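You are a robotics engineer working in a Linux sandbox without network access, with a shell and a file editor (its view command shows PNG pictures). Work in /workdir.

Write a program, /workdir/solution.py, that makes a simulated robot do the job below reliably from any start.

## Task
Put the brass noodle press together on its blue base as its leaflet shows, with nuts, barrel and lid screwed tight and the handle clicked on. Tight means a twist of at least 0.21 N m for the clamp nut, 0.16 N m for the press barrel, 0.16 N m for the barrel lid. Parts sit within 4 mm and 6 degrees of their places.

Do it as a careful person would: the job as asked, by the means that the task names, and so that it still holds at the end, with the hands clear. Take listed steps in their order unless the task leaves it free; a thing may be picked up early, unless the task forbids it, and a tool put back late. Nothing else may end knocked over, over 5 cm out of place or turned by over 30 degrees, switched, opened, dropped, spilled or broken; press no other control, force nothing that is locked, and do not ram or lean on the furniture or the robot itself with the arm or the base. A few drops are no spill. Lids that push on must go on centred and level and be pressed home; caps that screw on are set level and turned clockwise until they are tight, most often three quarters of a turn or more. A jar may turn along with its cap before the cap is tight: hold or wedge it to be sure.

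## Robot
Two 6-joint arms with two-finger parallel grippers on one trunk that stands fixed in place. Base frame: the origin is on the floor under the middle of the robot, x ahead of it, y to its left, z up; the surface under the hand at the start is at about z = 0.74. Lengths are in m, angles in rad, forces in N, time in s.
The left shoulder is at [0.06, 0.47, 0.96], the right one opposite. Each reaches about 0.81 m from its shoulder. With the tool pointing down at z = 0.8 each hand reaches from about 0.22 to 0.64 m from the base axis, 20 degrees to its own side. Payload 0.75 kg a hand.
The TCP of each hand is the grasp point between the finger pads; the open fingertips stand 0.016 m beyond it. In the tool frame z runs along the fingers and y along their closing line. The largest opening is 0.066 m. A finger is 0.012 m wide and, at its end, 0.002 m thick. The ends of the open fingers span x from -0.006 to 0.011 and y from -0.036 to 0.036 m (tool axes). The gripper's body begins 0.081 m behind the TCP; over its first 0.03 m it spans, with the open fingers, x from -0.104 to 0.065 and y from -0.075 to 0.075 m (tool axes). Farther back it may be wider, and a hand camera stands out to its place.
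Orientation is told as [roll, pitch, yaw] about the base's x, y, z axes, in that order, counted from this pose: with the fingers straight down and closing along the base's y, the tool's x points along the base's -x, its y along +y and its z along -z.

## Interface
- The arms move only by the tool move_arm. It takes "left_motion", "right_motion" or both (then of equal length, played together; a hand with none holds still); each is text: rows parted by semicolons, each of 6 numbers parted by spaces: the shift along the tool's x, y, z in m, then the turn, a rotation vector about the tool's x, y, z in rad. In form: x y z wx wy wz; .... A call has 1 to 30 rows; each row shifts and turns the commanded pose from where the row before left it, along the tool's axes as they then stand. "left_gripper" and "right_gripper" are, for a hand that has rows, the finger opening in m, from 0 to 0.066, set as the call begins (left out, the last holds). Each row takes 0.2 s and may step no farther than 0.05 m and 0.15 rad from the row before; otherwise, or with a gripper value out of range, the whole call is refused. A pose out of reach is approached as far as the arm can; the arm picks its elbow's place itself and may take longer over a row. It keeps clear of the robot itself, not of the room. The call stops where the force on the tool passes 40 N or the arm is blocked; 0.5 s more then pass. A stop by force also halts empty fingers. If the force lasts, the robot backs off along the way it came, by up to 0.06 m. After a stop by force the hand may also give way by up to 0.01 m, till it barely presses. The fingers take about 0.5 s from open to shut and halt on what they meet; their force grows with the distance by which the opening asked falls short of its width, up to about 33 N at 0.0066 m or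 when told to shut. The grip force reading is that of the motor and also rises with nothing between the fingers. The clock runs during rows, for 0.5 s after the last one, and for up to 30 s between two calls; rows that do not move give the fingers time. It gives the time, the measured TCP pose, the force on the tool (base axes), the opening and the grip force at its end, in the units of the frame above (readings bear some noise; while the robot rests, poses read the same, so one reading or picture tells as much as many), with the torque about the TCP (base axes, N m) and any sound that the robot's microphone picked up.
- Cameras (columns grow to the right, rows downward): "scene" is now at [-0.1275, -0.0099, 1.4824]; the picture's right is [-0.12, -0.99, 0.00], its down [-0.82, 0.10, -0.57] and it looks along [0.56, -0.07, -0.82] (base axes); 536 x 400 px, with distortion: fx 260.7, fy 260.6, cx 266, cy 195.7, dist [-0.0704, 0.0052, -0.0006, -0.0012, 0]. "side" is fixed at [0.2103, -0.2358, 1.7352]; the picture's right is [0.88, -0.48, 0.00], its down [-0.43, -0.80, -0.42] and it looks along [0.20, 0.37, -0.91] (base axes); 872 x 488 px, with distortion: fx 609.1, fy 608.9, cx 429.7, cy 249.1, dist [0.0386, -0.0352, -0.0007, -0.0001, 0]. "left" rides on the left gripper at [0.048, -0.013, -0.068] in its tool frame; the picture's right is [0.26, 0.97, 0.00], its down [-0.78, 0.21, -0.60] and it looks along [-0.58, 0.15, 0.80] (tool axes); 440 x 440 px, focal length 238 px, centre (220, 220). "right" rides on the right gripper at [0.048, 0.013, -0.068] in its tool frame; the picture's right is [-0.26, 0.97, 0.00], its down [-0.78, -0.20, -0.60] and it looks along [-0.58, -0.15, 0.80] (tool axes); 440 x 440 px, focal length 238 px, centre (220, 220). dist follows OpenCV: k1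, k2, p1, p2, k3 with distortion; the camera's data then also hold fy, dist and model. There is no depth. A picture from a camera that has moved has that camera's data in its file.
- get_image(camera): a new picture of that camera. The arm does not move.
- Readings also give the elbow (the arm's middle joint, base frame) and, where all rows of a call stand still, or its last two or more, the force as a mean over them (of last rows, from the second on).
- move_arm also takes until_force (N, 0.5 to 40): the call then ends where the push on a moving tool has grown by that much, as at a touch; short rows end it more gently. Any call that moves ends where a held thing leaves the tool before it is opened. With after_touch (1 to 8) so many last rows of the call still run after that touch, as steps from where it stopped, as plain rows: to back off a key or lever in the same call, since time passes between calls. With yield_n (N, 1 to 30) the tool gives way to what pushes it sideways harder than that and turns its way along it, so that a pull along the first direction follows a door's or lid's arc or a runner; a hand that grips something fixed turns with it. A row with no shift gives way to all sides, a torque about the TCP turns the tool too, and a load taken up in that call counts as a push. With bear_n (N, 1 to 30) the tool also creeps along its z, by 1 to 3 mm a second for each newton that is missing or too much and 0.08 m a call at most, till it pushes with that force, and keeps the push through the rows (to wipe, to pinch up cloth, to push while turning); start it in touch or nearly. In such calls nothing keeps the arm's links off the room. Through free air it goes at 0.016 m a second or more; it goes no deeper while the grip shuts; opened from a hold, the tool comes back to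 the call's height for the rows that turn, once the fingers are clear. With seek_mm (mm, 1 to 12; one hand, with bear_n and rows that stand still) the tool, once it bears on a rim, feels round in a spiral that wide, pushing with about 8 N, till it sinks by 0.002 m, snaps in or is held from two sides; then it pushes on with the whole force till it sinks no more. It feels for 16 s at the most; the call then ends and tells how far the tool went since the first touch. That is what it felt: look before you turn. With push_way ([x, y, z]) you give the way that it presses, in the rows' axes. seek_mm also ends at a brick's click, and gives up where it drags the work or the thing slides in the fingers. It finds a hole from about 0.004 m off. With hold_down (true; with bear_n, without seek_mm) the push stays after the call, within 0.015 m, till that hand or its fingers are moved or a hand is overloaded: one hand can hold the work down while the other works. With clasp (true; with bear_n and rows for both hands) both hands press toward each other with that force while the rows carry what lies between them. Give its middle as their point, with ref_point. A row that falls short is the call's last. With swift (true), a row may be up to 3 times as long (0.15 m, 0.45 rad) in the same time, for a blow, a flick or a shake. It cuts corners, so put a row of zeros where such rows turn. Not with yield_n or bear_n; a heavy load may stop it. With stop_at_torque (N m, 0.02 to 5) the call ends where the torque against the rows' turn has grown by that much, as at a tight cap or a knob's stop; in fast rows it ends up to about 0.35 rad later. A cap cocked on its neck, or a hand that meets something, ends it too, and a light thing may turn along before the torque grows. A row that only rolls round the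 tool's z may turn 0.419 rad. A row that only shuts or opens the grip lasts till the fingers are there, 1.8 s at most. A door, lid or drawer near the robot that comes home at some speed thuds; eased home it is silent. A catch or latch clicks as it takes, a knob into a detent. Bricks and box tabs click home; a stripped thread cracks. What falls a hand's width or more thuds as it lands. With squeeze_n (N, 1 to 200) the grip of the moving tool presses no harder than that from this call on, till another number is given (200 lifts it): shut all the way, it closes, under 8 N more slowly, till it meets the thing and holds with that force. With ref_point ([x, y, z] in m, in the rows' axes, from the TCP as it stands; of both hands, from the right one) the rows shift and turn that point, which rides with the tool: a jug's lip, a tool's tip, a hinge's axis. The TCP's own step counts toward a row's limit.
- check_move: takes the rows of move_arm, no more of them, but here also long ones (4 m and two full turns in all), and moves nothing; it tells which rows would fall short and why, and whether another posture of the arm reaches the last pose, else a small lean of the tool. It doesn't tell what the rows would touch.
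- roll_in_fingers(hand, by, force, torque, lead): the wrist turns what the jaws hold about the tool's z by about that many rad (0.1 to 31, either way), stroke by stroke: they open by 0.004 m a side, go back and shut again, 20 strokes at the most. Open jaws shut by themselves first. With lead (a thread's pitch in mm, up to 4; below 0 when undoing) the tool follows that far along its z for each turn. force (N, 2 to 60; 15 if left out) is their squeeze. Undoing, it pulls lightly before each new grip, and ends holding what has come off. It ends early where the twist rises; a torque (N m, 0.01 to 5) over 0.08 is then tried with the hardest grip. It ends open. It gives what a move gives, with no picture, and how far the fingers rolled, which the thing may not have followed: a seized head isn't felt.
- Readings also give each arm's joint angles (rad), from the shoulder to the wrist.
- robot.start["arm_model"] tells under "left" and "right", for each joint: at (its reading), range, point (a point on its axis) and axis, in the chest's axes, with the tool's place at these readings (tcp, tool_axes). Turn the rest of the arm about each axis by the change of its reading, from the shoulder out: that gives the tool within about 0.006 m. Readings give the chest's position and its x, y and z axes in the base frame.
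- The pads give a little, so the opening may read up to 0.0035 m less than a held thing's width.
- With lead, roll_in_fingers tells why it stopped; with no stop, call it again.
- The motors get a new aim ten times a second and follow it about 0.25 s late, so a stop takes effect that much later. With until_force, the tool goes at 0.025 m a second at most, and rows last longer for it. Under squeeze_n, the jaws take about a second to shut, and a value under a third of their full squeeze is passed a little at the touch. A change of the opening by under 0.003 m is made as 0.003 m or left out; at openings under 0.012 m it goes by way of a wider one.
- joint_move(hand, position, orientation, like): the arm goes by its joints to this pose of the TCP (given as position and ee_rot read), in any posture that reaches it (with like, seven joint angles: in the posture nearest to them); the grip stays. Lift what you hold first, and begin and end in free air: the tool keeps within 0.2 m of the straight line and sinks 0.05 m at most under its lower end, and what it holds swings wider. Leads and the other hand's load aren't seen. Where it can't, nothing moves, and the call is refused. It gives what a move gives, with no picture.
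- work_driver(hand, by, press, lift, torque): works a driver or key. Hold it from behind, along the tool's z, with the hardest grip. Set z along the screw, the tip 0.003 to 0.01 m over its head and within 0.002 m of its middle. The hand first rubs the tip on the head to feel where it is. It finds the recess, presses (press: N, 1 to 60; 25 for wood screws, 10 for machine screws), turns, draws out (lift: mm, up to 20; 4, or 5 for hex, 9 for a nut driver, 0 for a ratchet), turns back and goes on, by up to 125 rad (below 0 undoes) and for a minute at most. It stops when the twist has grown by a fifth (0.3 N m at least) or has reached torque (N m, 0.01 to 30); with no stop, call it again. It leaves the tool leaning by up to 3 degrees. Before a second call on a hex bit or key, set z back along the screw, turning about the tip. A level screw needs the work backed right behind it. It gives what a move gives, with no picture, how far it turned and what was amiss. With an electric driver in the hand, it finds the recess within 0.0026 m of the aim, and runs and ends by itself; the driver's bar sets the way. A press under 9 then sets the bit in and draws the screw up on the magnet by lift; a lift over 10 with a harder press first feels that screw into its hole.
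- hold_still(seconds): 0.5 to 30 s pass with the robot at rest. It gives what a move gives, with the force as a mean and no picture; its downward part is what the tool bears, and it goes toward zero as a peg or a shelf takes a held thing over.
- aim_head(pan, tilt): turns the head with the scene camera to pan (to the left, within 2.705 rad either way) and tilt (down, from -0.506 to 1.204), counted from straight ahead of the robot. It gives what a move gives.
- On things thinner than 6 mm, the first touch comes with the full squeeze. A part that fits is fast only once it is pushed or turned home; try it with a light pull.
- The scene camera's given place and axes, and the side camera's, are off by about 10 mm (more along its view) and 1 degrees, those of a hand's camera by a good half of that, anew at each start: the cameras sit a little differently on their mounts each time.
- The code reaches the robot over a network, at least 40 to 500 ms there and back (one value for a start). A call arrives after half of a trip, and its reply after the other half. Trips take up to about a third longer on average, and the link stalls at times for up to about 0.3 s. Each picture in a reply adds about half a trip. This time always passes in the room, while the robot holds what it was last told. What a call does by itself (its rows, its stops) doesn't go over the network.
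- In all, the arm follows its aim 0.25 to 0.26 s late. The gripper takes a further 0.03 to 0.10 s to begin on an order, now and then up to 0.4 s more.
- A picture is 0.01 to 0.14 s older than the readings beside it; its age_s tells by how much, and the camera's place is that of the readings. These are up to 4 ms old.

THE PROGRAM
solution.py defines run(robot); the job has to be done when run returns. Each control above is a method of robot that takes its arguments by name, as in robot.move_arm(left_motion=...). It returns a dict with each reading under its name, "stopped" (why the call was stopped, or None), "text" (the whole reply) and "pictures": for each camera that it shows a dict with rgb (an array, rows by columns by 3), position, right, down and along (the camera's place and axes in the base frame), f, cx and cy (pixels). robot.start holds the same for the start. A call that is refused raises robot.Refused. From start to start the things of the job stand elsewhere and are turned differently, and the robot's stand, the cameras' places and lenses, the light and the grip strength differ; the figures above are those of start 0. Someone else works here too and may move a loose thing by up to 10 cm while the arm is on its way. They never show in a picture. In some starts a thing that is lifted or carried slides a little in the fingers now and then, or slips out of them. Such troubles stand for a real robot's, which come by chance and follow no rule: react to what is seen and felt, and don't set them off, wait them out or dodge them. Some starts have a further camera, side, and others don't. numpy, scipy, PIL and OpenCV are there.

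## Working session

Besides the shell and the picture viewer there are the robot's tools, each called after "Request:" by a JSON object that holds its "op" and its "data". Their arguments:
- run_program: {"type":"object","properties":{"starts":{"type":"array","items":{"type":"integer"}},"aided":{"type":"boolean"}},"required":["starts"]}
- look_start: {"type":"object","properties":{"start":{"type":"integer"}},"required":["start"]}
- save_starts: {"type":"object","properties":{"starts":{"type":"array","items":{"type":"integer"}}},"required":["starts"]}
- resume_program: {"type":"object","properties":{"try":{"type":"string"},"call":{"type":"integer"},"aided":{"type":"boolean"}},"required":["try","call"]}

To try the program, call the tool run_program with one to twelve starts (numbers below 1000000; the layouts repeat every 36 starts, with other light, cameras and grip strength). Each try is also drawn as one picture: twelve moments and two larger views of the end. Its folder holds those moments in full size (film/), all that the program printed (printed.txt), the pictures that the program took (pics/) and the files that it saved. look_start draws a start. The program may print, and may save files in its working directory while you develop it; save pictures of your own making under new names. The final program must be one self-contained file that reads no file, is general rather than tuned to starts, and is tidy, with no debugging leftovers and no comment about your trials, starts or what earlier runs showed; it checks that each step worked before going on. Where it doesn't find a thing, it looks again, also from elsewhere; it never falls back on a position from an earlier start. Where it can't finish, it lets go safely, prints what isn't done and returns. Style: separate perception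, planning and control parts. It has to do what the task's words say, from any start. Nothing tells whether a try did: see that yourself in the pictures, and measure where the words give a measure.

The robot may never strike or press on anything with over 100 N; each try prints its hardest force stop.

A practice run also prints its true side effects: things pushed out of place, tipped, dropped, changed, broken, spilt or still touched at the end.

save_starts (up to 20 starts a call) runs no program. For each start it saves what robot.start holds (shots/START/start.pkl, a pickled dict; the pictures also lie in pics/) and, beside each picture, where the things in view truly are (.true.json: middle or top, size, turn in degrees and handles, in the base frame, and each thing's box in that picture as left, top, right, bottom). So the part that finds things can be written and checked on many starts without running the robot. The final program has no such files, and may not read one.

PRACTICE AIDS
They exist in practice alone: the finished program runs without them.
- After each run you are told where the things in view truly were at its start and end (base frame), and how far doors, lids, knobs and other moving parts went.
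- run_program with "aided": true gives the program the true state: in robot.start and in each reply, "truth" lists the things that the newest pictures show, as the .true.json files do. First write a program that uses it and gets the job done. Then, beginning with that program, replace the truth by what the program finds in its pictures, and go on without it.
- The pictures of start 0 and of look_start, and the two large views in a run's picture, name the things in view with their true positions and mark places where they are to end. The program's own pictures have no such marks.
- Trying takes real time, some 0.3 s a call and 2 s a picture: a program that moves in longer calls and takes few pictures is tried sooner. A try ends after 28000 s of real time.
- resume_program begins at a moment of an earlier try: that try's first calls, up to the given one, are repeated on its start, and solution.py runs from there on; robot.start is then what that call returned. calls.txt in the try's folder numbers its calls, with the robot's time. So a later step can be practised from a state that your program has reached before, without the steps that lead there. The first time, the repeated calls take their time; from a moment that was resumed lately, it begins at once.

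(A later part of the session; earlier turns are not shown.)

View /workdir/v/m.png

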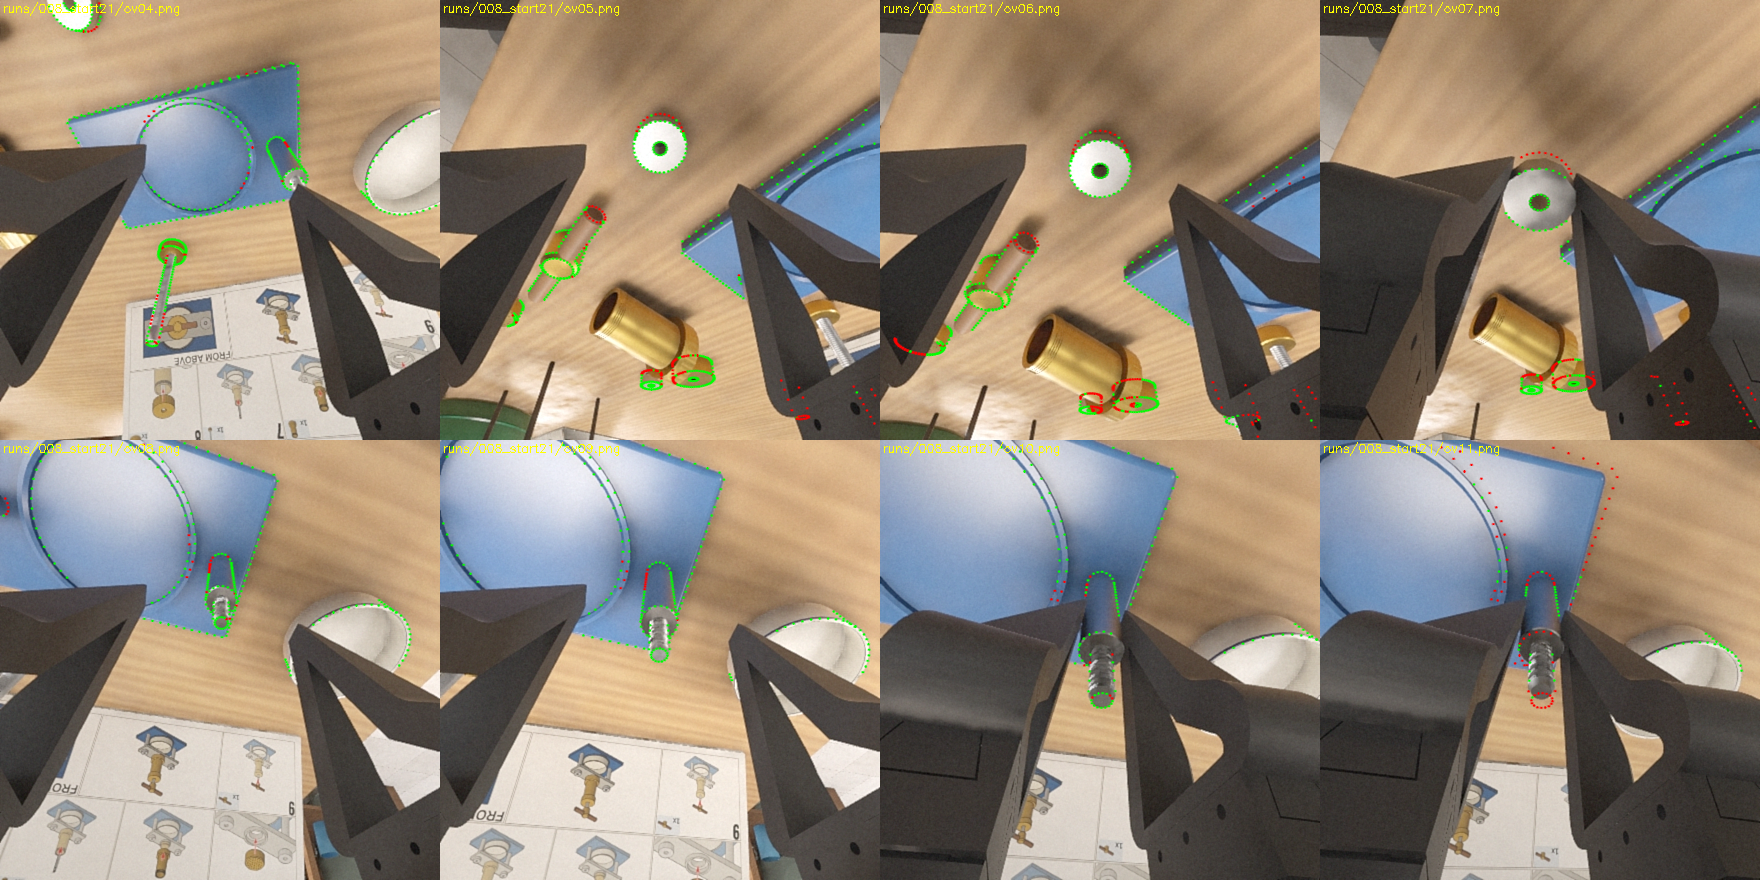

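```bash
cd /workdir; ls; wc -l src/* exp/* tools/*; cat src/a_geometry.py src/b_shapes.py
```

```text
exp
pics
runs
shots
solution.py
src
start0
starts.txt
tools
v
  171 src/a_geometry.py
  162 src/b_shapes.py
  364 src/c_vision.py
  131 src/e_control.py
   57 exp/common.py
   20 exp/e1.py
   86 tools/base.py
    5 tools/build.sh
   37 tools/cal1.py
   32 tools/cal2.py
    7 tools/crop.py
   71 tools/dev.py
   35 tools/dims.py
   30 tools/fing.py
   45 tools/fing2.py
   66 tools/fit0.py
   24 tools/fric.py
   10 tools/ls_starts.py
   14 tools/mont.py
   26 tools/rz.py
   22 tools/t1.py
   34 tools/t2.py
   96 tools/vis0.py
 1545 total
import cv2
import numpy as np

MM = 1e-3
DEG = np.pi / 180
TABLE = 0.74
UP = np.array([0.0, 0.0, 1.0])
HANDS = ("left", "right")


class Trouble(Exception):
    """A step did not work as planned."""


# ======================================================================================
# Geometry and kinematics
# ======================================================================================

def rot(vector):
    return cv2.Rodrigues(np.asarray(vector, float))[0]


def rotvec(R):
    return cv2.Rodrigues(np.ascontiguousarray(R))[0].ravel()


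def rot_x(a):
    c, s = np.cos(a), np.sin(a)
    return np.array([[1.0, 0, 0], [0, c, -s], [0, s, c]])


def rot_y(a):
    c, s = np.cos(a), np.sin(a)
    return np.array([[c, 0, s], [0, 1.0, 0], [-s, 0, c]])


def rot_z(a):
    c, s = np.cos(a), np.sin(a)
    return np.array([[c, -s, 0], [s, c, 0], [0, 0, 1.0]])


def pose(R=None, p=(0, 0, 0)):
    T = np.eye(4)
    if R is not None:
        T[:3, :3] = R
    T[:3, 3] = p
    return T


def inverse(T):
    return pose(T[:3, :3].T, -T[:3, :3].T @ T[:3, 3])


def apply(T, points):
    return np.asarray(points) @ T[:3, :3].T + T[:3, 3]


def shifted(T, by):
    return pose(T[:3, :3], T[:3, 3] + by)


def raised(T, by):
    return shifted(T, UP * by)


def nudged(T, twist):
    """T turned about its own origin and shifted, both in its parent's axes."""
    return pose(rot(twist[:3]) @ T[:3, :3], T[:3, 3] + twist[3:])


def twist_between(A, B):
    return np.r_[rotvec(B[:3, :3] @ A[:3, :3].T), B[:3, 3] - A[:3, 3]]


def unit(v):
    return v / (np.linalg.norm(v, axis=-1, keepdims=True) + 1e-12)


def norm(v):
    return float(np.linalg.norm(v))


def angle_between(a, b):
    return float(np.arccos(np.clip(unit(a) @ unit(b), -1, 1)))


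def turn_onto(a, b):
    """The least rotation that takes direction a onto direction b."""
    return rot(unit(np.cross(a, b)) * angle_between(a, b))


def wrap(angle, period=2 * np.pi):
    return (angle + period / 2) % period - period / 2


def heading(v):
    return float(np.arctan2(v[1], v[0]))


def orthonormal(M):
    u, _, vt = np.linalg.svd(M)
    return u @ vt


TOOL_DOWN = np.diag([-1.0, 1.0, -1.0])
SHOULDER = {"left": np.array([0.06, 0.47, 0.96]), "right": np.array([0.06, -0.47, 0.96])}
MIRROR = {"left": -1.0, "right": 1.0}
UPPER_ARM, UPPER_ARM_BEND, FOREARM, HAND_LENGTH = np.hypot(0.3, 0.06), np.arctan2(0.06, 0.3), 0.3, 0.2
JOINT_LOW = np.array([-3.0, -1.7, 0.38, -2.6, 0.25, -2.98])
JOINT_HIGH = np.array([3.0, 1.19, 2.9, 2.6, 2.15, 2.98])
OPEN = 0.066
TIP = 0.016


def read_pose(reply, hand):
    roll, pitch, yaw = reply[hand + "_ee_rot"]
    return pose(rot_z(yaw) @ rot_y(pitch) @ rot_x(roll) @ TOOL_DOWN, reply[hand + "_position"])


def arm_links(hand, q):
    """Elbow, wrist and tool pose for six joint angles."""
    m = MIRROR[hand]
    R = rot_z(m * q[0])
    elbow = SHOULDER[hand] + (R @ rot_y(q[1] + UPPER_ARM_BEND))[:, 2] * UPPER_ARM
    R = R @ rot_y(q[1] + q[2])
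    wrist = elbow + R[:, 2] * FOREARM
    R = R @ rot_z(m * q[3]) @ rot_y(q[4]) @ rot_z(m * q[5])
    return elbow, wrist, pose(R, wrist + R[:, 2] * HAND_LENGTH)


def forward(hand, q):
    return arm_links(hand, q)[2]


def joints_for(hand, T):
    """Joint angles for a tool pose; beyond reach they are those of the stretched arm."""
    m = MIRROR[hand]
    w = T[:3, 3] - HAND_LENGTH * T[:3, 2] - SHOULDER[hand]
    d = norm(w)
    lean = np.arctan2(np.hypot(w[0], w[1]), w[2])
    upper = lean - np.arccos(np.clip((UPPER_ARM ** 2 + d * d - FOREARM ** 2) / (2 * UPPER_ARM * d), -1, 1))
    fore = lean + np.arccos(np.clip((FOREARM ** 2 + d * d - UPPER_ARM ** 2) / (2 * FOREARM * d), -1, 1))
    M = (rot_z(heading(w)) @ rot_y(fore)).T @ T[:3, :3]
    return np.array([m * heading(w), upper - UPPER_ARM_BEND, fore - upper + UPPER_ARM_BEND,
                     m * np.arctan2(M[1, 2], M[0, 2]), np.arccos(np.clip(M[2, 2], -1, 1)),
                     m * np.arctan2(M[2, 1], -M[2, 0])])


def within_limits(q, margin=0.0):
    return bool(np.all(q > JOINT_LOW + margin) and np.all(q < JOINT_HIGH - margin))


def gravity_levers(q):
    """Levers of the arm's weight about the shoulder and the elbow."""
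    hand = np.sin(q[1] + q[2] + q[4] * np.cos(q[3])) * HAND_LENGTH
    elbow = np.sin(q[1] + q[2]) * FOREARM + 0.5 * hand
    return np.sin(q[1] + UPPER_ARM_BEND) * UPPER_ARM + 0.6 * elbow, elbow


def straight_path(hand, start, goal, step=0.03, turn=0.1):
    """Joint angles along a straight tool path, with the last joint turning evenly."""
    A, B = forward(hand, start), forward(hand, goal)
    swing = angle_between(A[:3, 2], B[:3, 2]) + np.abs(goal - start) @ [0.7, 0, 0, 0.4, 0, 1]
    count = int(np.ceil(max(norm(B[:3, 3] - A[:3, 3]) / step, swing / turn, 1)))
    path = []
    for t in np.arange(1, count) / count:
        axis = A[:3, 2] * (1 - t) + B[:3, 2] * t
        q = joints_for(hand, pose(turn_onto(A[:3, 2], axis) @ A[:3, :3], A[:3, 3] * (1 - t) + B[:3, 3] * t))
        q[5] = start[5] * (1 - t) + goal[5] * t
        path.append(q)
    return path + [goal]


# ======================================================================================
# Perception: shapes of the things (sizes in mm, origin under the middle, z up)
# ======================================================================================

def slab_interval(origin, ray, low, high):
    ray = np.where(np.abs(ray) < 1e-9, 1e-9, ray)
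    a, b = (low - origin) / ray, (high - origin) / ray
    return np.minimum(a, b), np.maximum(a, b)


def cylinder_interval(origin, ray, radius):
    a = (ray[:, :2] ** 2).sum(1) + 1e-12
    b = (origin[:, :2] * ray[:, :2]).sum(1)
    disc = b * b - a * ((origin[:, :2] ** 2).sum(1) - radius ** 2)
    root = np.sqrt(np.maximum(disc, 0))
    return np.where(disc > 0, (-b - root) / a, 9.0), np.where(disc > 0, (-b + root) / a, -9.0)


class Solid:
    """A tube, or a box if `size` holds two half widths; it runs from z0 to z1 in `frame`."""

    def __init__(self, z0, z1, size, bore=0.0, x=0.0, frame=None, outline=1.0):
        self.z0, self.z1, self.bore = z0 * MM, z1 * MM, bore * MM
        self.size = np.asarray(size) * MM
        self.round = self.size.ndim == 0
        self.frame = pose(p=(x * MM, 0, 0)) if frame is None else frame
        self.back = inverse(self.frame)
        self.outline = outline if self.round else 0.0

    def hides(self, points, eye, skin=0.25 * MM):
        origin = apply(self.back, points)
        ray = apply(self.back, eye) - origin
        spans = [slab_interval(origin[:, 2], ray[:, 2], self.z0 + skin, self.z1 - skin)]
        if self.round:
            spans.append(cylinder_interval(origin, ray, self.size - skin))
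        else:
            spans += [slab_interval(origin[:, i], ray[:, i], skin - self.size[i], self.size[i] - skin)
                      for i in (0, 1)]
        enter = np.maximum(np.max([s[0] for s in spans], 0), 0)
        leave = np.minimum(np.min([s[1] for s in spans], 0), 1)
        hit = enter < leave
        if self.bore:
            bore_in, bore_out = cylinder_interval(origin, ray, self.bore + skin)
            hit &= (bore_in > enter) | (bore_out < leave)
        return hit

    def distance(self, points):
        p = apply(self.back, points)
        along = np.maximum(self.z0 - p[:, 2], p[:, 2] - self.z1)
        if self.round:
            radial = np.hypot(p[:, 0], p[:, 1])
            gaps = [along, np.maximum(radial - self.size, (self.bore or -1) - radial)]
        else:
            gaps = [along, np.abs(p[:, 0]) - self.size[0], np.abs(p[:, 1]) - self.size[1]]
        return np.linalg.norm(np.maximum(gaps, 0), axis=0) + np.minimum(np.max(gaps, 0), 0)

    def silhouette(self, eye):
        e = apply(self.back, eye)
        spread = np.arccos(min(1.0, self.size / max(np.hypot(e[0], e[1]), 1e-6)))
        sides = []
        for a in (heading(e) - spread, heading(e) + spread):
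            x, y = self.size / MM * np.cos(a), self.size / MM * np.sin(a)
            sides.append(line((x, y, self.z0 / MM), (x, y, self.z1 / MM), self.outline))
        return moved_edges(self.frame, np.vstack(sides))


def line(a, b, weight=1.0, spacing=4.0):
    """Edge samples: rows of point, tangent as long as the sample, weight."""
    a, b = np.array(a, float), np.array(b, float)
    n = int(np.clip(norm(b - a) / spacing, 4, 28))
    t = (np.arange(n)[:, None] + 0.5) / n
    return np.c_[(a + (b - a) * t) * MM, np.tile((b - a) / n * MM, (n, 1)), np.full(n, weight)]


def circle(z, radius, weight=1.0, x=0.0):
    n = int(np.clip(2.5 * radius, 16, 56))
    a = (np.arange(n) + 0.5) * 2 * np.pi / n
    points = np.c_[x + radius * np.cos(a), radius * np.sin(a), np.full(n, z)]
    return np.c_[points * MM, np.c_[-np.sin(a), np.cos(a), 0 * a] * 2 * np.pi * radius / n * MM, np.full(n, weight)]


def rectangle(z, half_x, half_y, weight=1.0):
    corners = [(half_x, half_y, z), (-half_x, half_y, z), (-half_x, -half_y, z), (half_x, -half_y, z)]
    return np.vstack([line(corners[i - 1], corners[i], weight) for i in range(4)])


def moved_edges(T, edges):
    return np.c_[apply(T, edges[:, :3]), edges[:, 3:6] @ T[:3, :3].T, edges[:, 6]]


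class Shape:
    """Solids and edges of a thing. `period` is the turn after which it looks the same (0: any)."""

    def __init__(self, solids, edges, radius, height, period=0.0):
        self.solids, self.fixed_edges = solids, np.vstack(edges)
        self.radius, self.height, self.period = radius * MM, height * MM, period

    def edges(self, eye):
        return np.vstack([self.fixed_edges] + [s.silhouette(eye) for s in self.solids if s.outline])

    def hides(self, points, eye):
        return np.any([s.hides(points, eye) for s in self.solids], 0)

    def distance(self, points):
        return np.min([s.distance(points) for s in self.solids], 0)


POST_X = 78.0
HANDLE_BAR = pose(rot_y(np.pi / 2), (0, 0, 20 * MM))
SHAPES = {
    "base": Shape(
        [Solid(5.5, 15, (99.5, 61.5)), Solid(15, 19.5, 56.7, 53, outline=0)]
        + [Solid(15, 84.7, 8.2, x=x) for x in (-POST_X, POST_X)]
        + [Solid(84.7, 108, 3.9, x=x, outline=0.6) for x in (-POST_X, POST_X)],
        [rectangle(15, 99.5, 61.5), rectangle(6, 99.7, 61.7, 0.5), circle(18, 52.9, 0.6), circle(15, 56.7, 0.4)]
        + [circle(z, r, w, x) for x in (-POST_X, POST_X)
           for z, r, w in ((84.7, 8.3, 1), (15, 8.2, 0.4), (109.2, 3.0, 0.7))],
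        118, 109, np.pi),
    "dish": Shape(
        [Solid(0, 30, 51.5, 49.5, outline=0.4)],
        [circle(29.5, 52.0), circle(1, 51.2, 0.4)], 52, 30),
    "bridge": Shape(
        [Solid(0, 9, (95, 29), 15), Solid(9, 16.7, 25.3, 21.2, outline=0)],
        [rectangle(9, 95, 29), rectangle(0, 95, 29, 0.4), circle(9, 4.45, 1, -POST_X), circle(9, 4.45, 1, POST_X),
         circle(9, 14.9), circle(15.3, 21.2, 0.6), circle(16.7, 25.3, 0.6), circle(9, 25.3, 0.4)],
        99, 17, np.pi),
    "nut": Shape(
        [Solid(0, 15, 14.7, outline=0.5)],
        [circle(15, 14.75), circle(15, 3.8), circle(0, 14.75, 0.4)], 15, 15),
    "die": Shape(
        [Solid(0, 14.8, 20.4, outline=0.6)],
        [circle(16, 18.9, 0.7), circle(14.8, 20.4), circle(1, 20.3, 0.5)], 20.5, 16),
    "barrel": Shape(
        [Solid(0, 18.6, 29.7, 26, outline=0.7), Solid(10, 18.6, 29.7, 18.2, outline=0), Solid(18.6, 94.5, 22.2, 18.2)],
        [circle(0, 29.7, 0.6), circle(18.6, 29.8), circle(18.6, 22.2, 0.6), circle(94.5, 22.2), circle(94, 18.2)],
        30, 95),
    "plunger": Shape(
        [Solid(0, 13.5, 17.2, outline=0.6), Solid(13.5, 125.5, 5.4)],
        [circle(13.5, 17.0), circle(1, 17.2, 0.5), circle(126, 4.5, 0.7)], 17.5, 126),
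    "lid": Shape(
        [Solid(0, 19, 27.8, 6, outline=0.5)],
        [circle(19, 27.9), circle(19, 6.0), circle(0, 27.9, 0.5)], 28, 19),
    "handle": Shape(
        [Solid(0, 25.2, 14, outline=0.6), Solid(-55, 55, 7.5, frame=HANDLE_BAR)],
        [circle(28, 11.0), circle(25.2, 14.0, 0.7), circle(0, 13.9, 0.4)]
        + [moved_edges(HANDLE_BAR, circle(z, 7.0, 0.6)) for z in (-55, 55)],
        55, 28, np.pi),
}


def finger_outline(opening):
    """Per finger, in tool axes: inner edge far back, two corners of the tip, outer edge."""
    y = opening / 2 / MM
    return [np.array([(-17.3, s * (y + 4.5), -30.0), (-0.9, s * y, 16.0), (8.7, s * y, 16.0),
                      (8.9, s * (y + 3.4), 15.0), (15.9, s * (y + 17.6), -19.0)]) for s in (-1, 1)]


def finger_edges(opening):
    return np.vstack([line(a, b, spacing=3.0) for back, far, near, outer, root in finger_outline(opening)
                      for a, b in ((back, far - (0, 0, 1)), (far + (1, 0, 0), near - (1, 0, 0)), (outer, root))])
```

```bash
cd /workdir; cat src/c_vision.py src/e_control.py
```

```text
# ======================================================================================
# Perception: pictures, and an estimate of where hands and things truly are
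# ======================================================================================

EDGE_LEVEL = 0.035
OPPONENT_COLOURS = np.array([[0.33, 0.34, 0.33], [0.8, -0.8, 0], [0.4, 0.4, -0.8]], np.float32)


def sample(image, uv, method=cv2.INTER_LINEAR):
    """Image values at pixel positions of any array shape."""
    flat = np.asarray(uv, np.float32).reshape(-1, 2)
    grid = np.zeros((-(-max(len(flat), 1) // 1024) * 1024, 2), np.float32)
    grid[:len(flat)] = flat
    values = cv2.remap(image, grid.reshape(-1, 1024, 2), None, method)
    return values.reshape(len(grid), -1)[:len(flat)].reshape(uv.shape[:-1] + image.shape[2:])


def edge_tensor(rgb):
    """Per pixel, the products xx, 2xy, yy of colour gradients relative to the brightness."""
    smooth = cv2.GaussianBlur(rgb.astype(np.float32), (0, 0), 0.7)
    level = cv2.GaussianBlur(smooth.mean(2), (0, 0), 3)[..., None] + 25
    colours = smooth @ OPPONENT_COLOURS.T
    gx, gy = cv2.Scharr(colours, -1, 1, 0) / 32 / level, cv2.Scharr(colours, -1, 0, 1) / 32 / level
    return np.dstack([(gx * gx).sum(2), 2 * (gx * gy).sum(2), (gy * gy).sum(2)])


def across(tensor, normal):
    """Squared edge strength across the given normals."""
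    nx, ny = normal[..., 0], normal[..., 1]
    return np.maximum(tensor[..., 0] * nx * nx + tensor[..., 1] * nx * ny + tensor[..., 2] * ny * ny, 0)


class View:
    """One picture with its camera."""

    def __init__(self, picture):
        self.rgb = np.asarray(picture["rgb"])
        self.camera = pose(orthonormal(np.c_[picture["right"], picture["down"], picture["along"]]), picture["position"])
        self.focal = picture["f"]
        self.centre = np.array([picture["cx"], picture["cy"]]) - 0.5
        self.distortion = picture.get("dist")
        self.tensor = edge_tensor(self.rgb)
        self.soft_tensor = cv2.GaussianBlur(self.tensor, (0, 0), 0.9)
        self.usable = np.zeros(self.rgb.shape[:2], np.uint8)
        self.usable[3:-3, 3:-3] = 1

    def pixels(self, local):
        ray = local[..., :2] / np.maximum(local[..., 2:], 1e-3)
        if self.distortion is not None:
            r2 = np.minimum((ray * ray).sum(-1, keepdims=True), 3.0)
            ray = ray * (1 + self.distortion[0] * r2 + self.distortion[1] * r2 * r2)
        return np.clip(ray * self.focal + self.centre, -9999, 9999)

    def project(self, points):
        return self.pixels(apply(inverse(self.camera), points))

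    def sees(self, uv):
        return sample(self.usable, uv, cv2.INTER_NEAREST) > 0

    def trace(self, points, tangents):
        """Pixels, normals and lengths of edge samples given in the camera's axes."""
        uv = self.pixels(points)
        along = (self.pixels(points + tangents * 0.05) - uv) * 20
        return uv, unit(along[..., ::-1] * (-1, 1)), np.linalg.norm(along, axis=-1)

    def mask_fingers(self, mount, opening):
        for corners in finger_outline(opening):
            side = np.sign(corners[0, 1])
            outline = np.vstack([corners, (16, side * 120, -19), (16, side * 120, -45), (-22, side * 120, -45),
                                 corners[0] + (corners[0] - corners[1]) * 0.35])
            local = apply(inverse(mount), outline * MM)
            local[:, 2] = np.maximum(local[:, 2], 4 * MM)
            polygon = np.round(self.pixels(local)).astype(np.int32)
            cv2.fillPoly(self.usable, [polygon], 0)
            cv2.polylines(self.usable, [polygon], True, 0, 7)

    def match(self, uv, normals, spread):
        """For each edge sample, the offset to the likeliest edge in the picture and its weight."""
        offsets = np.linspace(-1, 1, 21 if spread < 1.6 else 41) * max(2.5, 2.5 * spread)
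        tensor = sample(self.tensor, uv[:, None] + normals[:, None] * offsets[:, None], cv2.INTER_CUBIC)
        power = across(tensor, normals[:, None])
        level = np.sqrt(power)
        left, middle, right = level[:, :-2], level[:, 1:-1], level[:, 2:]
        odds = ((middle >= left) & (middle > right)) * middle ** 2 / (middle ** 2 + EDGE_LEVEL ** 2)
        odds = odds * np.exp(-0.5 * (offsets[1:-1] / spread) ** 2)
        best = (np.arange(len(uv)), odds.argmax(1))
        fine = (left - right)[best] / (2 * (left - 2 * middle + right)[best] - 1e-9)
        offset = offsets[1:-1][best[1]] + np.clip(fine, -0.5, 0.5) * (offsets[1] - offsets[0])
        return offset, odds[best] ** 2 / (odds.sum(1) + 0.1)

    def support(self, edges, shifts):
        """How well the picture bears out edges at each of many shifts: the sum and its greatest possible value."""
        back = inverse(self.camera)
        local = moved_edges(back, edges)
        _, normals, lengths = self.trace(local[:, :3], local[:, 3:6])
        uv = self.pixels(local[None, :, :3] + (shifts @ back[:3, :3].T)[:, None])
        tensor = sample(self.soft_tensor, uv)
        power = across(tensor, normals)
        power = np.maximum(power - 1.5 * (tensor[..., 0] + tensor[..., 2] - power), 0)
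        weights = self.sees(uv) * (np.minimum(lengths, 6) * edges[:, 6])
        return (weights * power / (power + EDGE_LEVEL ** 2)).sum(1), weights.sum(1)


class Thing:
    """A thing's pose, kept relative to the table, a hand or another thing."""

    def __init__(self, name, shape, block):
        self.name, self.shape, self.block = name, shape, block
        self.parent, self.local = None, None
        self.match = self.seen = 0.0

    @property
    def known(self):
        return self.local is not None

    def pose(self, change=None):
        local = self.local if change is None else nudged(self.local, change[self.block])
        return local if self.parent is None else self.parent.pose(change) @ local

    def unknowns(self):
        own = list(range(self.block.start, self.block.stop))
        return own + (self.parent.unknowns() if self.parent else [])

    @property
    def place(self):
        return self.pose()[:3, 3]


class HandModel:
    """How a hand and its camera truly lie, given what the motors read.

    Its values: joint offsets (6), give of shoulder and elbow under the arm's weight (2), pose of the
    arm's foot (6), what these leave unexplained near the present posture (6), the camera's mount (6).
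    """
    LOCAL = slice(14, 20)
    LOCAL_SPREAD = np.r_[[0.25 * DEG] * 3, [1.2 * MM] * 3]
    SPREAD = np.r_[np.array([0.5, 0.8, 0.8, 1.5, 1.8, 3.5]) * DEG, 0.012, 0.02, 0.4 * DEG, 0.4 * DEG, 1e-5,
                   6 * MM, 4 * MM, 5 * MM, LOCAL_SPREAD, [0.5 * DEG] * 3, [7 * MM] * 3]

    def __init__(self, hand, start, block):
        self.name, self.block = hand, block
        self.values = np.zeros(len(self.SPREAD))
        self.joints = self.seen_at = joints_for(hand, read_pose(start, hand))
        self.opening = start[hand + "_width"]
        self.given_mount = inverse(read_pose(start, hand)) @ View(start["pictures"][hand]).camera

    def _values(self, change):
        return self.values if change is None else self.values + change[self.block]

    def true_pose(self, joints, change=None):
        v = self._values(change)
        q = joints + v[:6]
        q[1:3] += v[6:8] * gravity_levers(joints)
        foot = SHOULDER[self.name]
        T = pose(rot(v[8:11]), foot + v[11:14]) @ shifted(forward(self.name, q), -foot)
        return nudged(T, v[self.LOCAL])

    def joints_to_reach(self, T):
        aim = T
        for _ in range(4):
            aim = nudged(aim, twist_between(self.true_pose(joints_for(self.name, aim)), T))
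        return joints_for(self.name, aim)

    def pose(self, change=None):
        return self.true_pose(self.joints, change)

    def mount(self, change=None):
        return nudged(self.given_mount, self._values(change)[20:])

    def camera(self, change=None):
        return self.pose(change) @ self.mount(change)

    def unknowns(self):
        return list(range(self.block.start, self.block.stop))


def on_table_spread(shift, turn=0.0):
    return np.array([1e-4, 1e-4, max(turn, 1e-4), shift, shift, 0.1 * MM])


class World:
    """One Kalman filter over both hand models and the poses of all things, fed by edges in pictures."""

    def __init__(self, start, names):
        size = len(HandModel.SPREAD)
        self.hands = {h: HandModel(h, start, slice(i * size, (i + 1) * size)) for i, h in enumerate(HANDS)}
        self.things = {n: Thing(n, SHAPES[n.split()[0]], slice(2 * size + 6 * i, 2 * size + 6 * i + 6))
                       for i, n in enumerate(names)}
        self.cov = np.diag(np.r_[HandModel.SPREAD, HandModel.SPREAD, np.zeros(6 * len(names))] ** 2)

    def __getitem__(self, name):
        return self.things[name]

    def known(self):
        return [t for t in self.things.values() if t.known]

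    def put(self, thing, T, spread, parent=None):
        """Starts a thing's estimate anew at world pose T; `spread` is in its parent's axes."""
        thing.parent = parent
        thing.local = T.copy() if parent is None else inverse(parent.pose()) @ T
        self.cov[thing.block, :] = self.cov[:, thing.block] = 0
        self.loosen(thing, spread)

    def loosen(self, thing, spread):
        self.cov[thing.block, thing.block] += np.diag(np.asarray(spread) ** 2)

    def jacobian(self, function, unknowns):
        base, J = function(None), np.zeros((6, len(self.cov)))
        for i in set(unknowns):
            change = np.zeros(len(self.cov))
            change[i] = 1e-4
            J[:, i] = twist_between(base, function(change)) / 1e-4
        return J

    def _age(self, hand):
        """What was learnt near the last posture fades as the arm moves on."""
        keep = np.exp(-0.01 - (norm((hand.joints - hand.seen_at) * (1, 1, 1, 1, 1, 0.4)) / 0.8))
        local = slice(hand.block.start + hand.LOCAL.start, hand.block.start + hand.LOCAL.stop)
        hand.values[hand.LOCAL] *= keep
        self.cov[local, :] *= keep
        self.cov[:, local] *= keep
        self.cov[local, local] += np.diag((1 - keep ** 2) * hand.LOCAL_SPREAD ** 2)
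        hand.seen_at = hand.joints

    def _solve(self, info, pull, change):
        gain = np.linalg.solve(np.eye(len(info)) + self.cov @ info, self.cov)
        return gain @ (pull + info @ change), (gain + gain.T) / 2

    def _accept(self, change, cov):
        for hand in self.hands.values():
            hand.values = hand.values + change[hand.block]
        for thing in self.known():
            thing.local = nudged(thing.local, change[thing.block])
        self.cov = cov

    def view_from(self, hand, picture):
        self._age(hand)
        view = View(picture)
        view.camera = hand.camera()
        view.mask_fingers(hand.mount(), hand.opening)
        return view

    def visible_edges(self, view, shape, T, skip=None, change=None):
        """The edges of a shape at pose T that neither it nor other known things hide, in world axes."""
        eye = view.camera[:3, 3]
        local_eye = apply(inverse(T), eye)
        edges = shape.edges(local_eye)
        edges = moved_edges(T, edges[~shape.hides(edges[:, :3], local_eye)])
        for other in self.known():
            if other is not skip and len(edges):
                back = inverse(other.pose(change))
                eye_there, points = apply(back, eye), apply(back, edges[:, :3])
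                ray = unit(points.mean(0) - eye_there)
                reach = other.shape.radius + other.shape.height + shape.radius + shape.height
                if norm(np.cross(ray, eye_there)) < reach:
                    edges = edges[~other.shape.hides(points, eye_there)]
        return edges

    @staticmethod
    def _edge_equations(view, edges, origin, spread):
        """Normal equations for the twist of edges about `origin`, their match and their length in view."""
        back = inverse(view.camera)
        local = moved_edges(back, edges)
        uv, normals, lengths = view.trace(local[:, :3], local[:, 3:6])
        keep = view.sees(uv) & (local[:, 2] > 0.02)
        if keep.sum() < 6:
            return np.zeros((6, 6)), np.zeros(6), 0.0, 0.0
        local, edges, uv, normals = local[keep], edges[keep], uv[keep], normals[keep]
        offset, match = view.match(uv, normals, spread)
        slope = np.c_[normals, -(normals * local[:, :2]).sum(1) / local[:, 2]] * view.focal / local[:, 2:3]
        slope = slope @ back[:3, :3]
        J = np.c_[np.cross(edges[:, :3] - origin, slope), slope]
        share = np.minimum(lengths[keep], 6) * edges[:, 6]
        weights = match * share / 4 / spread ** 2
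        return J.T @ (J * weights[:, None]), J.T @ (weights * offset), match @ share / share.sum(), share.sum()

    def _fit(self, view, hand, things, change, spreads):
        camera_twist = self.jacobian(hand.camera, hand.unknowns())
        twists = {}
        for thing in things:
            lever = np.eye(6)
            lever[3:, :3] = np.cross(thing.place - hand.camera()[:3, 3], np.eye(3))
            twists[thing] = self.jacobian(thing.pose, thing.unknowns()) - lever @ camera_twist
        for spread in spreads:
            view.camera = hand.camera(change)
            info, pull = np.zeros_like(self.cov), np.zeros(len(self.cov))
            for thing in things:
                T = thing.pose(change)
                edges = self.visible_edges(view, thing.shape, T, thing, change)
                H, b, thing.match, thing.seen = self._edge_equations(view, edges, T[:3, 3], spread)
                info += twists[thing].T @ H @ twists[thing]
                pull += twists[thing].T @ b
            change, cov = self._solve(info, pull, change)
        return change, cov

    def update(self, view, hand, things, guesses=(), spread=3.0, least=0.3):
        """Fits things to a picture, starting from `guesses` (thing, pose); returns those that matched."""
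        start = np.zeros(len(self.cov))
        for thing, T in guesses:
            parent = np.eye(4) if thing.parent is None else thing.parent.pose(start)
            start[thing.block] = twist_between(thing.local, inverse(parent) @ T)
        spreads = np.r_[np.geomspace(spread, 1.0, 3 + int(2 * spread)), 1.0]
        things = list(things)
        while things:
            change, cov = self._fit(view, hand, things, start, spreads)
            good = [t for t in things if t.match > least and t.seen > 25]
            if all(t in good or t.seen == 0 for t in things):
                self._accept(change, cov)
                things = good
                break
            things = good
        view.camera = hand.camera()
        return things

    def calibrate_mount(self, hand, views):
        """Finds where the camera sits on its hand from the outline of the open fingers."""
        edges = finger_edges(hand.opening)
        local = moved_edges(inverse(hand.mount()), edges)
        uv, normals, _ = views[0].trace(local[:, :3], local[:, 3:6])
        middles = np.repeat([half.mean(0) for half in np.split(uv, 2)], len(uv) // 2, 0)
        normals *= np.sign(((uv - middles) * normals).sum(1))[:, None]
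        steps = np.arange(-20, 21) * MM
        shifts = np.stack(np.meshgrid(steps[7:-7], steps[7:-7], steps[::2]), -1).reshape(-1, 3)
        uv = views[0].pixels(local[None, :, :3] - shifts[:, None])
        score = 0
        for view in views:
            light = np.log(cv2.GaussianBlur(view.rgb.astype(np.float32).max(2), (0, 0), 1.5) + 15)
            outside, inside = (sample(light, np.clip(uv + side * normals, 0, len(light) - 1)) for side in (3, -3))
            score = score + np.clip(outside - inside, 0, 0.6).sum(1)
        change = np.zeros(len(self.cov))
        change[hand.block][23:] = hand.mount()[:3, :3] @ shifts[score.argmax()]
        twist = -self.jacobian(hand.mount, hand.unknowns())
        for spread in (4, 3, 2, 1.5, 1, 1, 1):
            H, b, match = np.zeros((6, 6)), np.zeros(6), 0.0
            for view in views:
                view.camera = hand.mount(change)
                dH, db, dmatch, _ = self._edge_equations(view, edges, view.camera[:3, 3], spread)
                H, b, match = H + dH * 4 / len(views), b + db * 4 / len(views), match + dmatch / len(views)
            change, cov = self._solve(twist.T @ H @ twist, twist.T @ b, change)
        self._accept(change, cov)
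        return match

    def search(self, views, shape, T, reach, turn=0.0, skip=None):
        """The pose near T, shifted level by up to `reach` and turned by up to `turn`, that fits best."""
        step = 1.6 * min(norm(v.camera[:3, 3] - T[:3, 3]) / v.focal for v in views)
        steps = np.arange(-int(reach / step) - 1, int(reach / step) + 2) * step
        shifts = np.stack(np.meshgrid(steps, steps, [0.0]), -1).reshape(-1, 3)
        count = int(turn * shape.radius / step / 1.3)
        best = (-1.0, T)
        for angle in np.linspace(-turn, turn, 2 * count + 1) if count else [0.0]:
            turned = nudged(T, np.r_[0, 0, angle, 0, 0, 0])
            found, possible = 0.0, 0.0
            for view in views:
                edges = self.visible_edges(view, shape, turned, skip)
                if len(edges):
                    stride = 1 + len(edges) // 150
                    a, b = view.support(edges[::stride], shifts)
                    found, possible = found + a * stride, possible + b * stride
            score = found / (possible + np.max(possible) * 0.1 + 20)
            if np.max(score) > best[0]:
                best = (float(np.max(score)), shifted(turned, shifts[np.argmax(score)]))
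        return best


# ======================================================================================
# Control: the robot's calls, and arms that make up for sag and friction
# ======================================================================================

JOINT_FRICTION = np.array([0.0043, 0.0085, 0.008, 0.002, 0.0025, 0.005])
JOINT_STIFFNESS = np.array([43.0, 265.0, 227.0, 10.4, 37.0, 10.4])
SAG_PER_LEVER = 0.045


def rows_text(rows):
    return "; ".join(" ".join("%.5f" % v for v in row) for row in rows)


class Link:
    """Calls the robot and keeps the hand models' readings up to date."""

    def __init__(self, robot, world):
        self.robot, self.world, self.reply = robot, world, robot.start

    def call(self, name, **arguments):
        try:
            self.reply = getattr(self.robot, name)(**arguments)
        except self.robot.Refused as refusal:
            raise Trouble("%s was refused: %s" % (name, refusal))
        for hand, model in self.world.hands.items():
            model.joints = joints_for(hand, read_pose(self.reply, hand))
            model.opening = self.reply[hand + "_width"]
        return self.reply

    def picture(self, camera):
        return self.robot.get_image(camera=camera)["pictures"][camera]


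class Arm:
    """Moves one hand to true poses. `command` follows the robot's own aim, as joint angles."""

    def __init__(self, name, link):
        self.name, self.link, self.model = name, link, link.world.hands[name]
        self.bias = np.zeros(6)
        self.squeeze = None
        self.forget_command()

    @property
    def joints(self):
        return self.model.joints

    @property
    def opening(self):
        return self.model.opening

    def pose(self):
        return self.model.pose()

    def _rest(self, q):
        """The command under which the arm would hang at q with no friction at work."""
        aim = q + self.bias
        aim[1:3] -= SAG_PER_LEVER * np.array(gravity_levers(q))
        return aim

    def forget_command(self):
        self.bias = np.zeros(6)
        self.command = self._rest(self.joints)

    def send(self, commands, grip=None, **options):
        """Plays joint commands as rows; returns False if the robot ended them early."""
        if grip is not None:
            options[self.name + "_gripper"] = float(np.clip(grip, 0, OPEN))
        rows, aims = [], []
        at = forward(self.name, self.command)
        for q in commands:
            goal = forward(self.name, q)
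            twist = twist_between(at, goal)
            count = int(max(norm(twist[:3]) / 0.145, norm(twist[3:]) / 0.048)) + 1
            for _ in range(count):
                rows.append(np.r_[twist[3:] @ at[:3, :3], twist[:3] @ at[:3, :3]] / count)
                at = nudged(at, twist / count)
                aims.append(at)
        for first in range(0, len(rows), 30):
            reply = self.link.call("move_arm", **{self.name + "_motion": rows_text(rows[first:first + 30])}, **options)
            self.command = joints_for(self.name, aims[:first + 30][-1])
            if reply["stopped"] or "out of reach" in reply["text"]:
                self.forget_command()
                return False
        return True

    def follow(self, path, free=True, **options):
        """Takes the joints along a path, leading each by its friction; learns the sag if the way is free."""
        before = last = self.joints
        lead, commands = np.zeros(6), []
        for q in path:
            lead = np.clip(0.5 * lead + (q - last) / 0.0012, -1, 1)
            commands.append(self._rest(q) + lead * JOINT_FRICTION)
            last = q
        if not self.send(commands, **options):
            return False
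        if free:
            slack = self.command - self._rest(self.joints)
            moved = (np.abs(self.joints - before) > 0.002) & (np.abs(lead) > 0.99)
            self.bias += slack - np.where(moved, lead * JOINT_FRICTION, np.clip(slack, -JOINT_FRICTION, JOINT_FRICTION))
        return True

    def move(self, T, step=0.03, **options):
        path = straight_path(self.name, self.joints, self.model.joints_to_reach(T), step)
        return self.follow(path, **options)

    def settle(self, T, within=0.5 * MM, point=(0, 0, TIP), tries=5):
        """Corrects until a point of the tool is at its place; returns the miss."""
        for attempt in range(tries + 1):
            now = self.pose()
            miss = (apply(now, point) - apply(T, point)) * (1, 1, 0.5)
            miss = max(norm(miss), 0.07 * norm(twist_between(now, T)[:3]))
            if miss < within or attempt == tries:
                return miss
            self.follow([self.model.joints_to_reach(T)])

    def load_offset(self, force):
        """How far the command must lead the joints for the tool to push with this force."""
        here = forward(self.name, self.joints)[:3, 3]
        levers = np.array([forward(self.name, self.joints + d)[:3, 3] - here for d in np.eye(6) * 1e-4]) / 1e-4
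        return levers @ force / JOINT_STIFFNESS

    def grip(self, opening, squeeze=None, rows=1):
        options = {} if squeeze in (None, self.squeeze) else {"squeeze_n": squeeze}
        self.squeeze = squeeze or self.squeeze
        self.send([self.command] * rows, grip=opening, **options)
        return self.opening

    def look(self):
        return self.link.world.view_from(self.model, self.link.picture(self.name))
```

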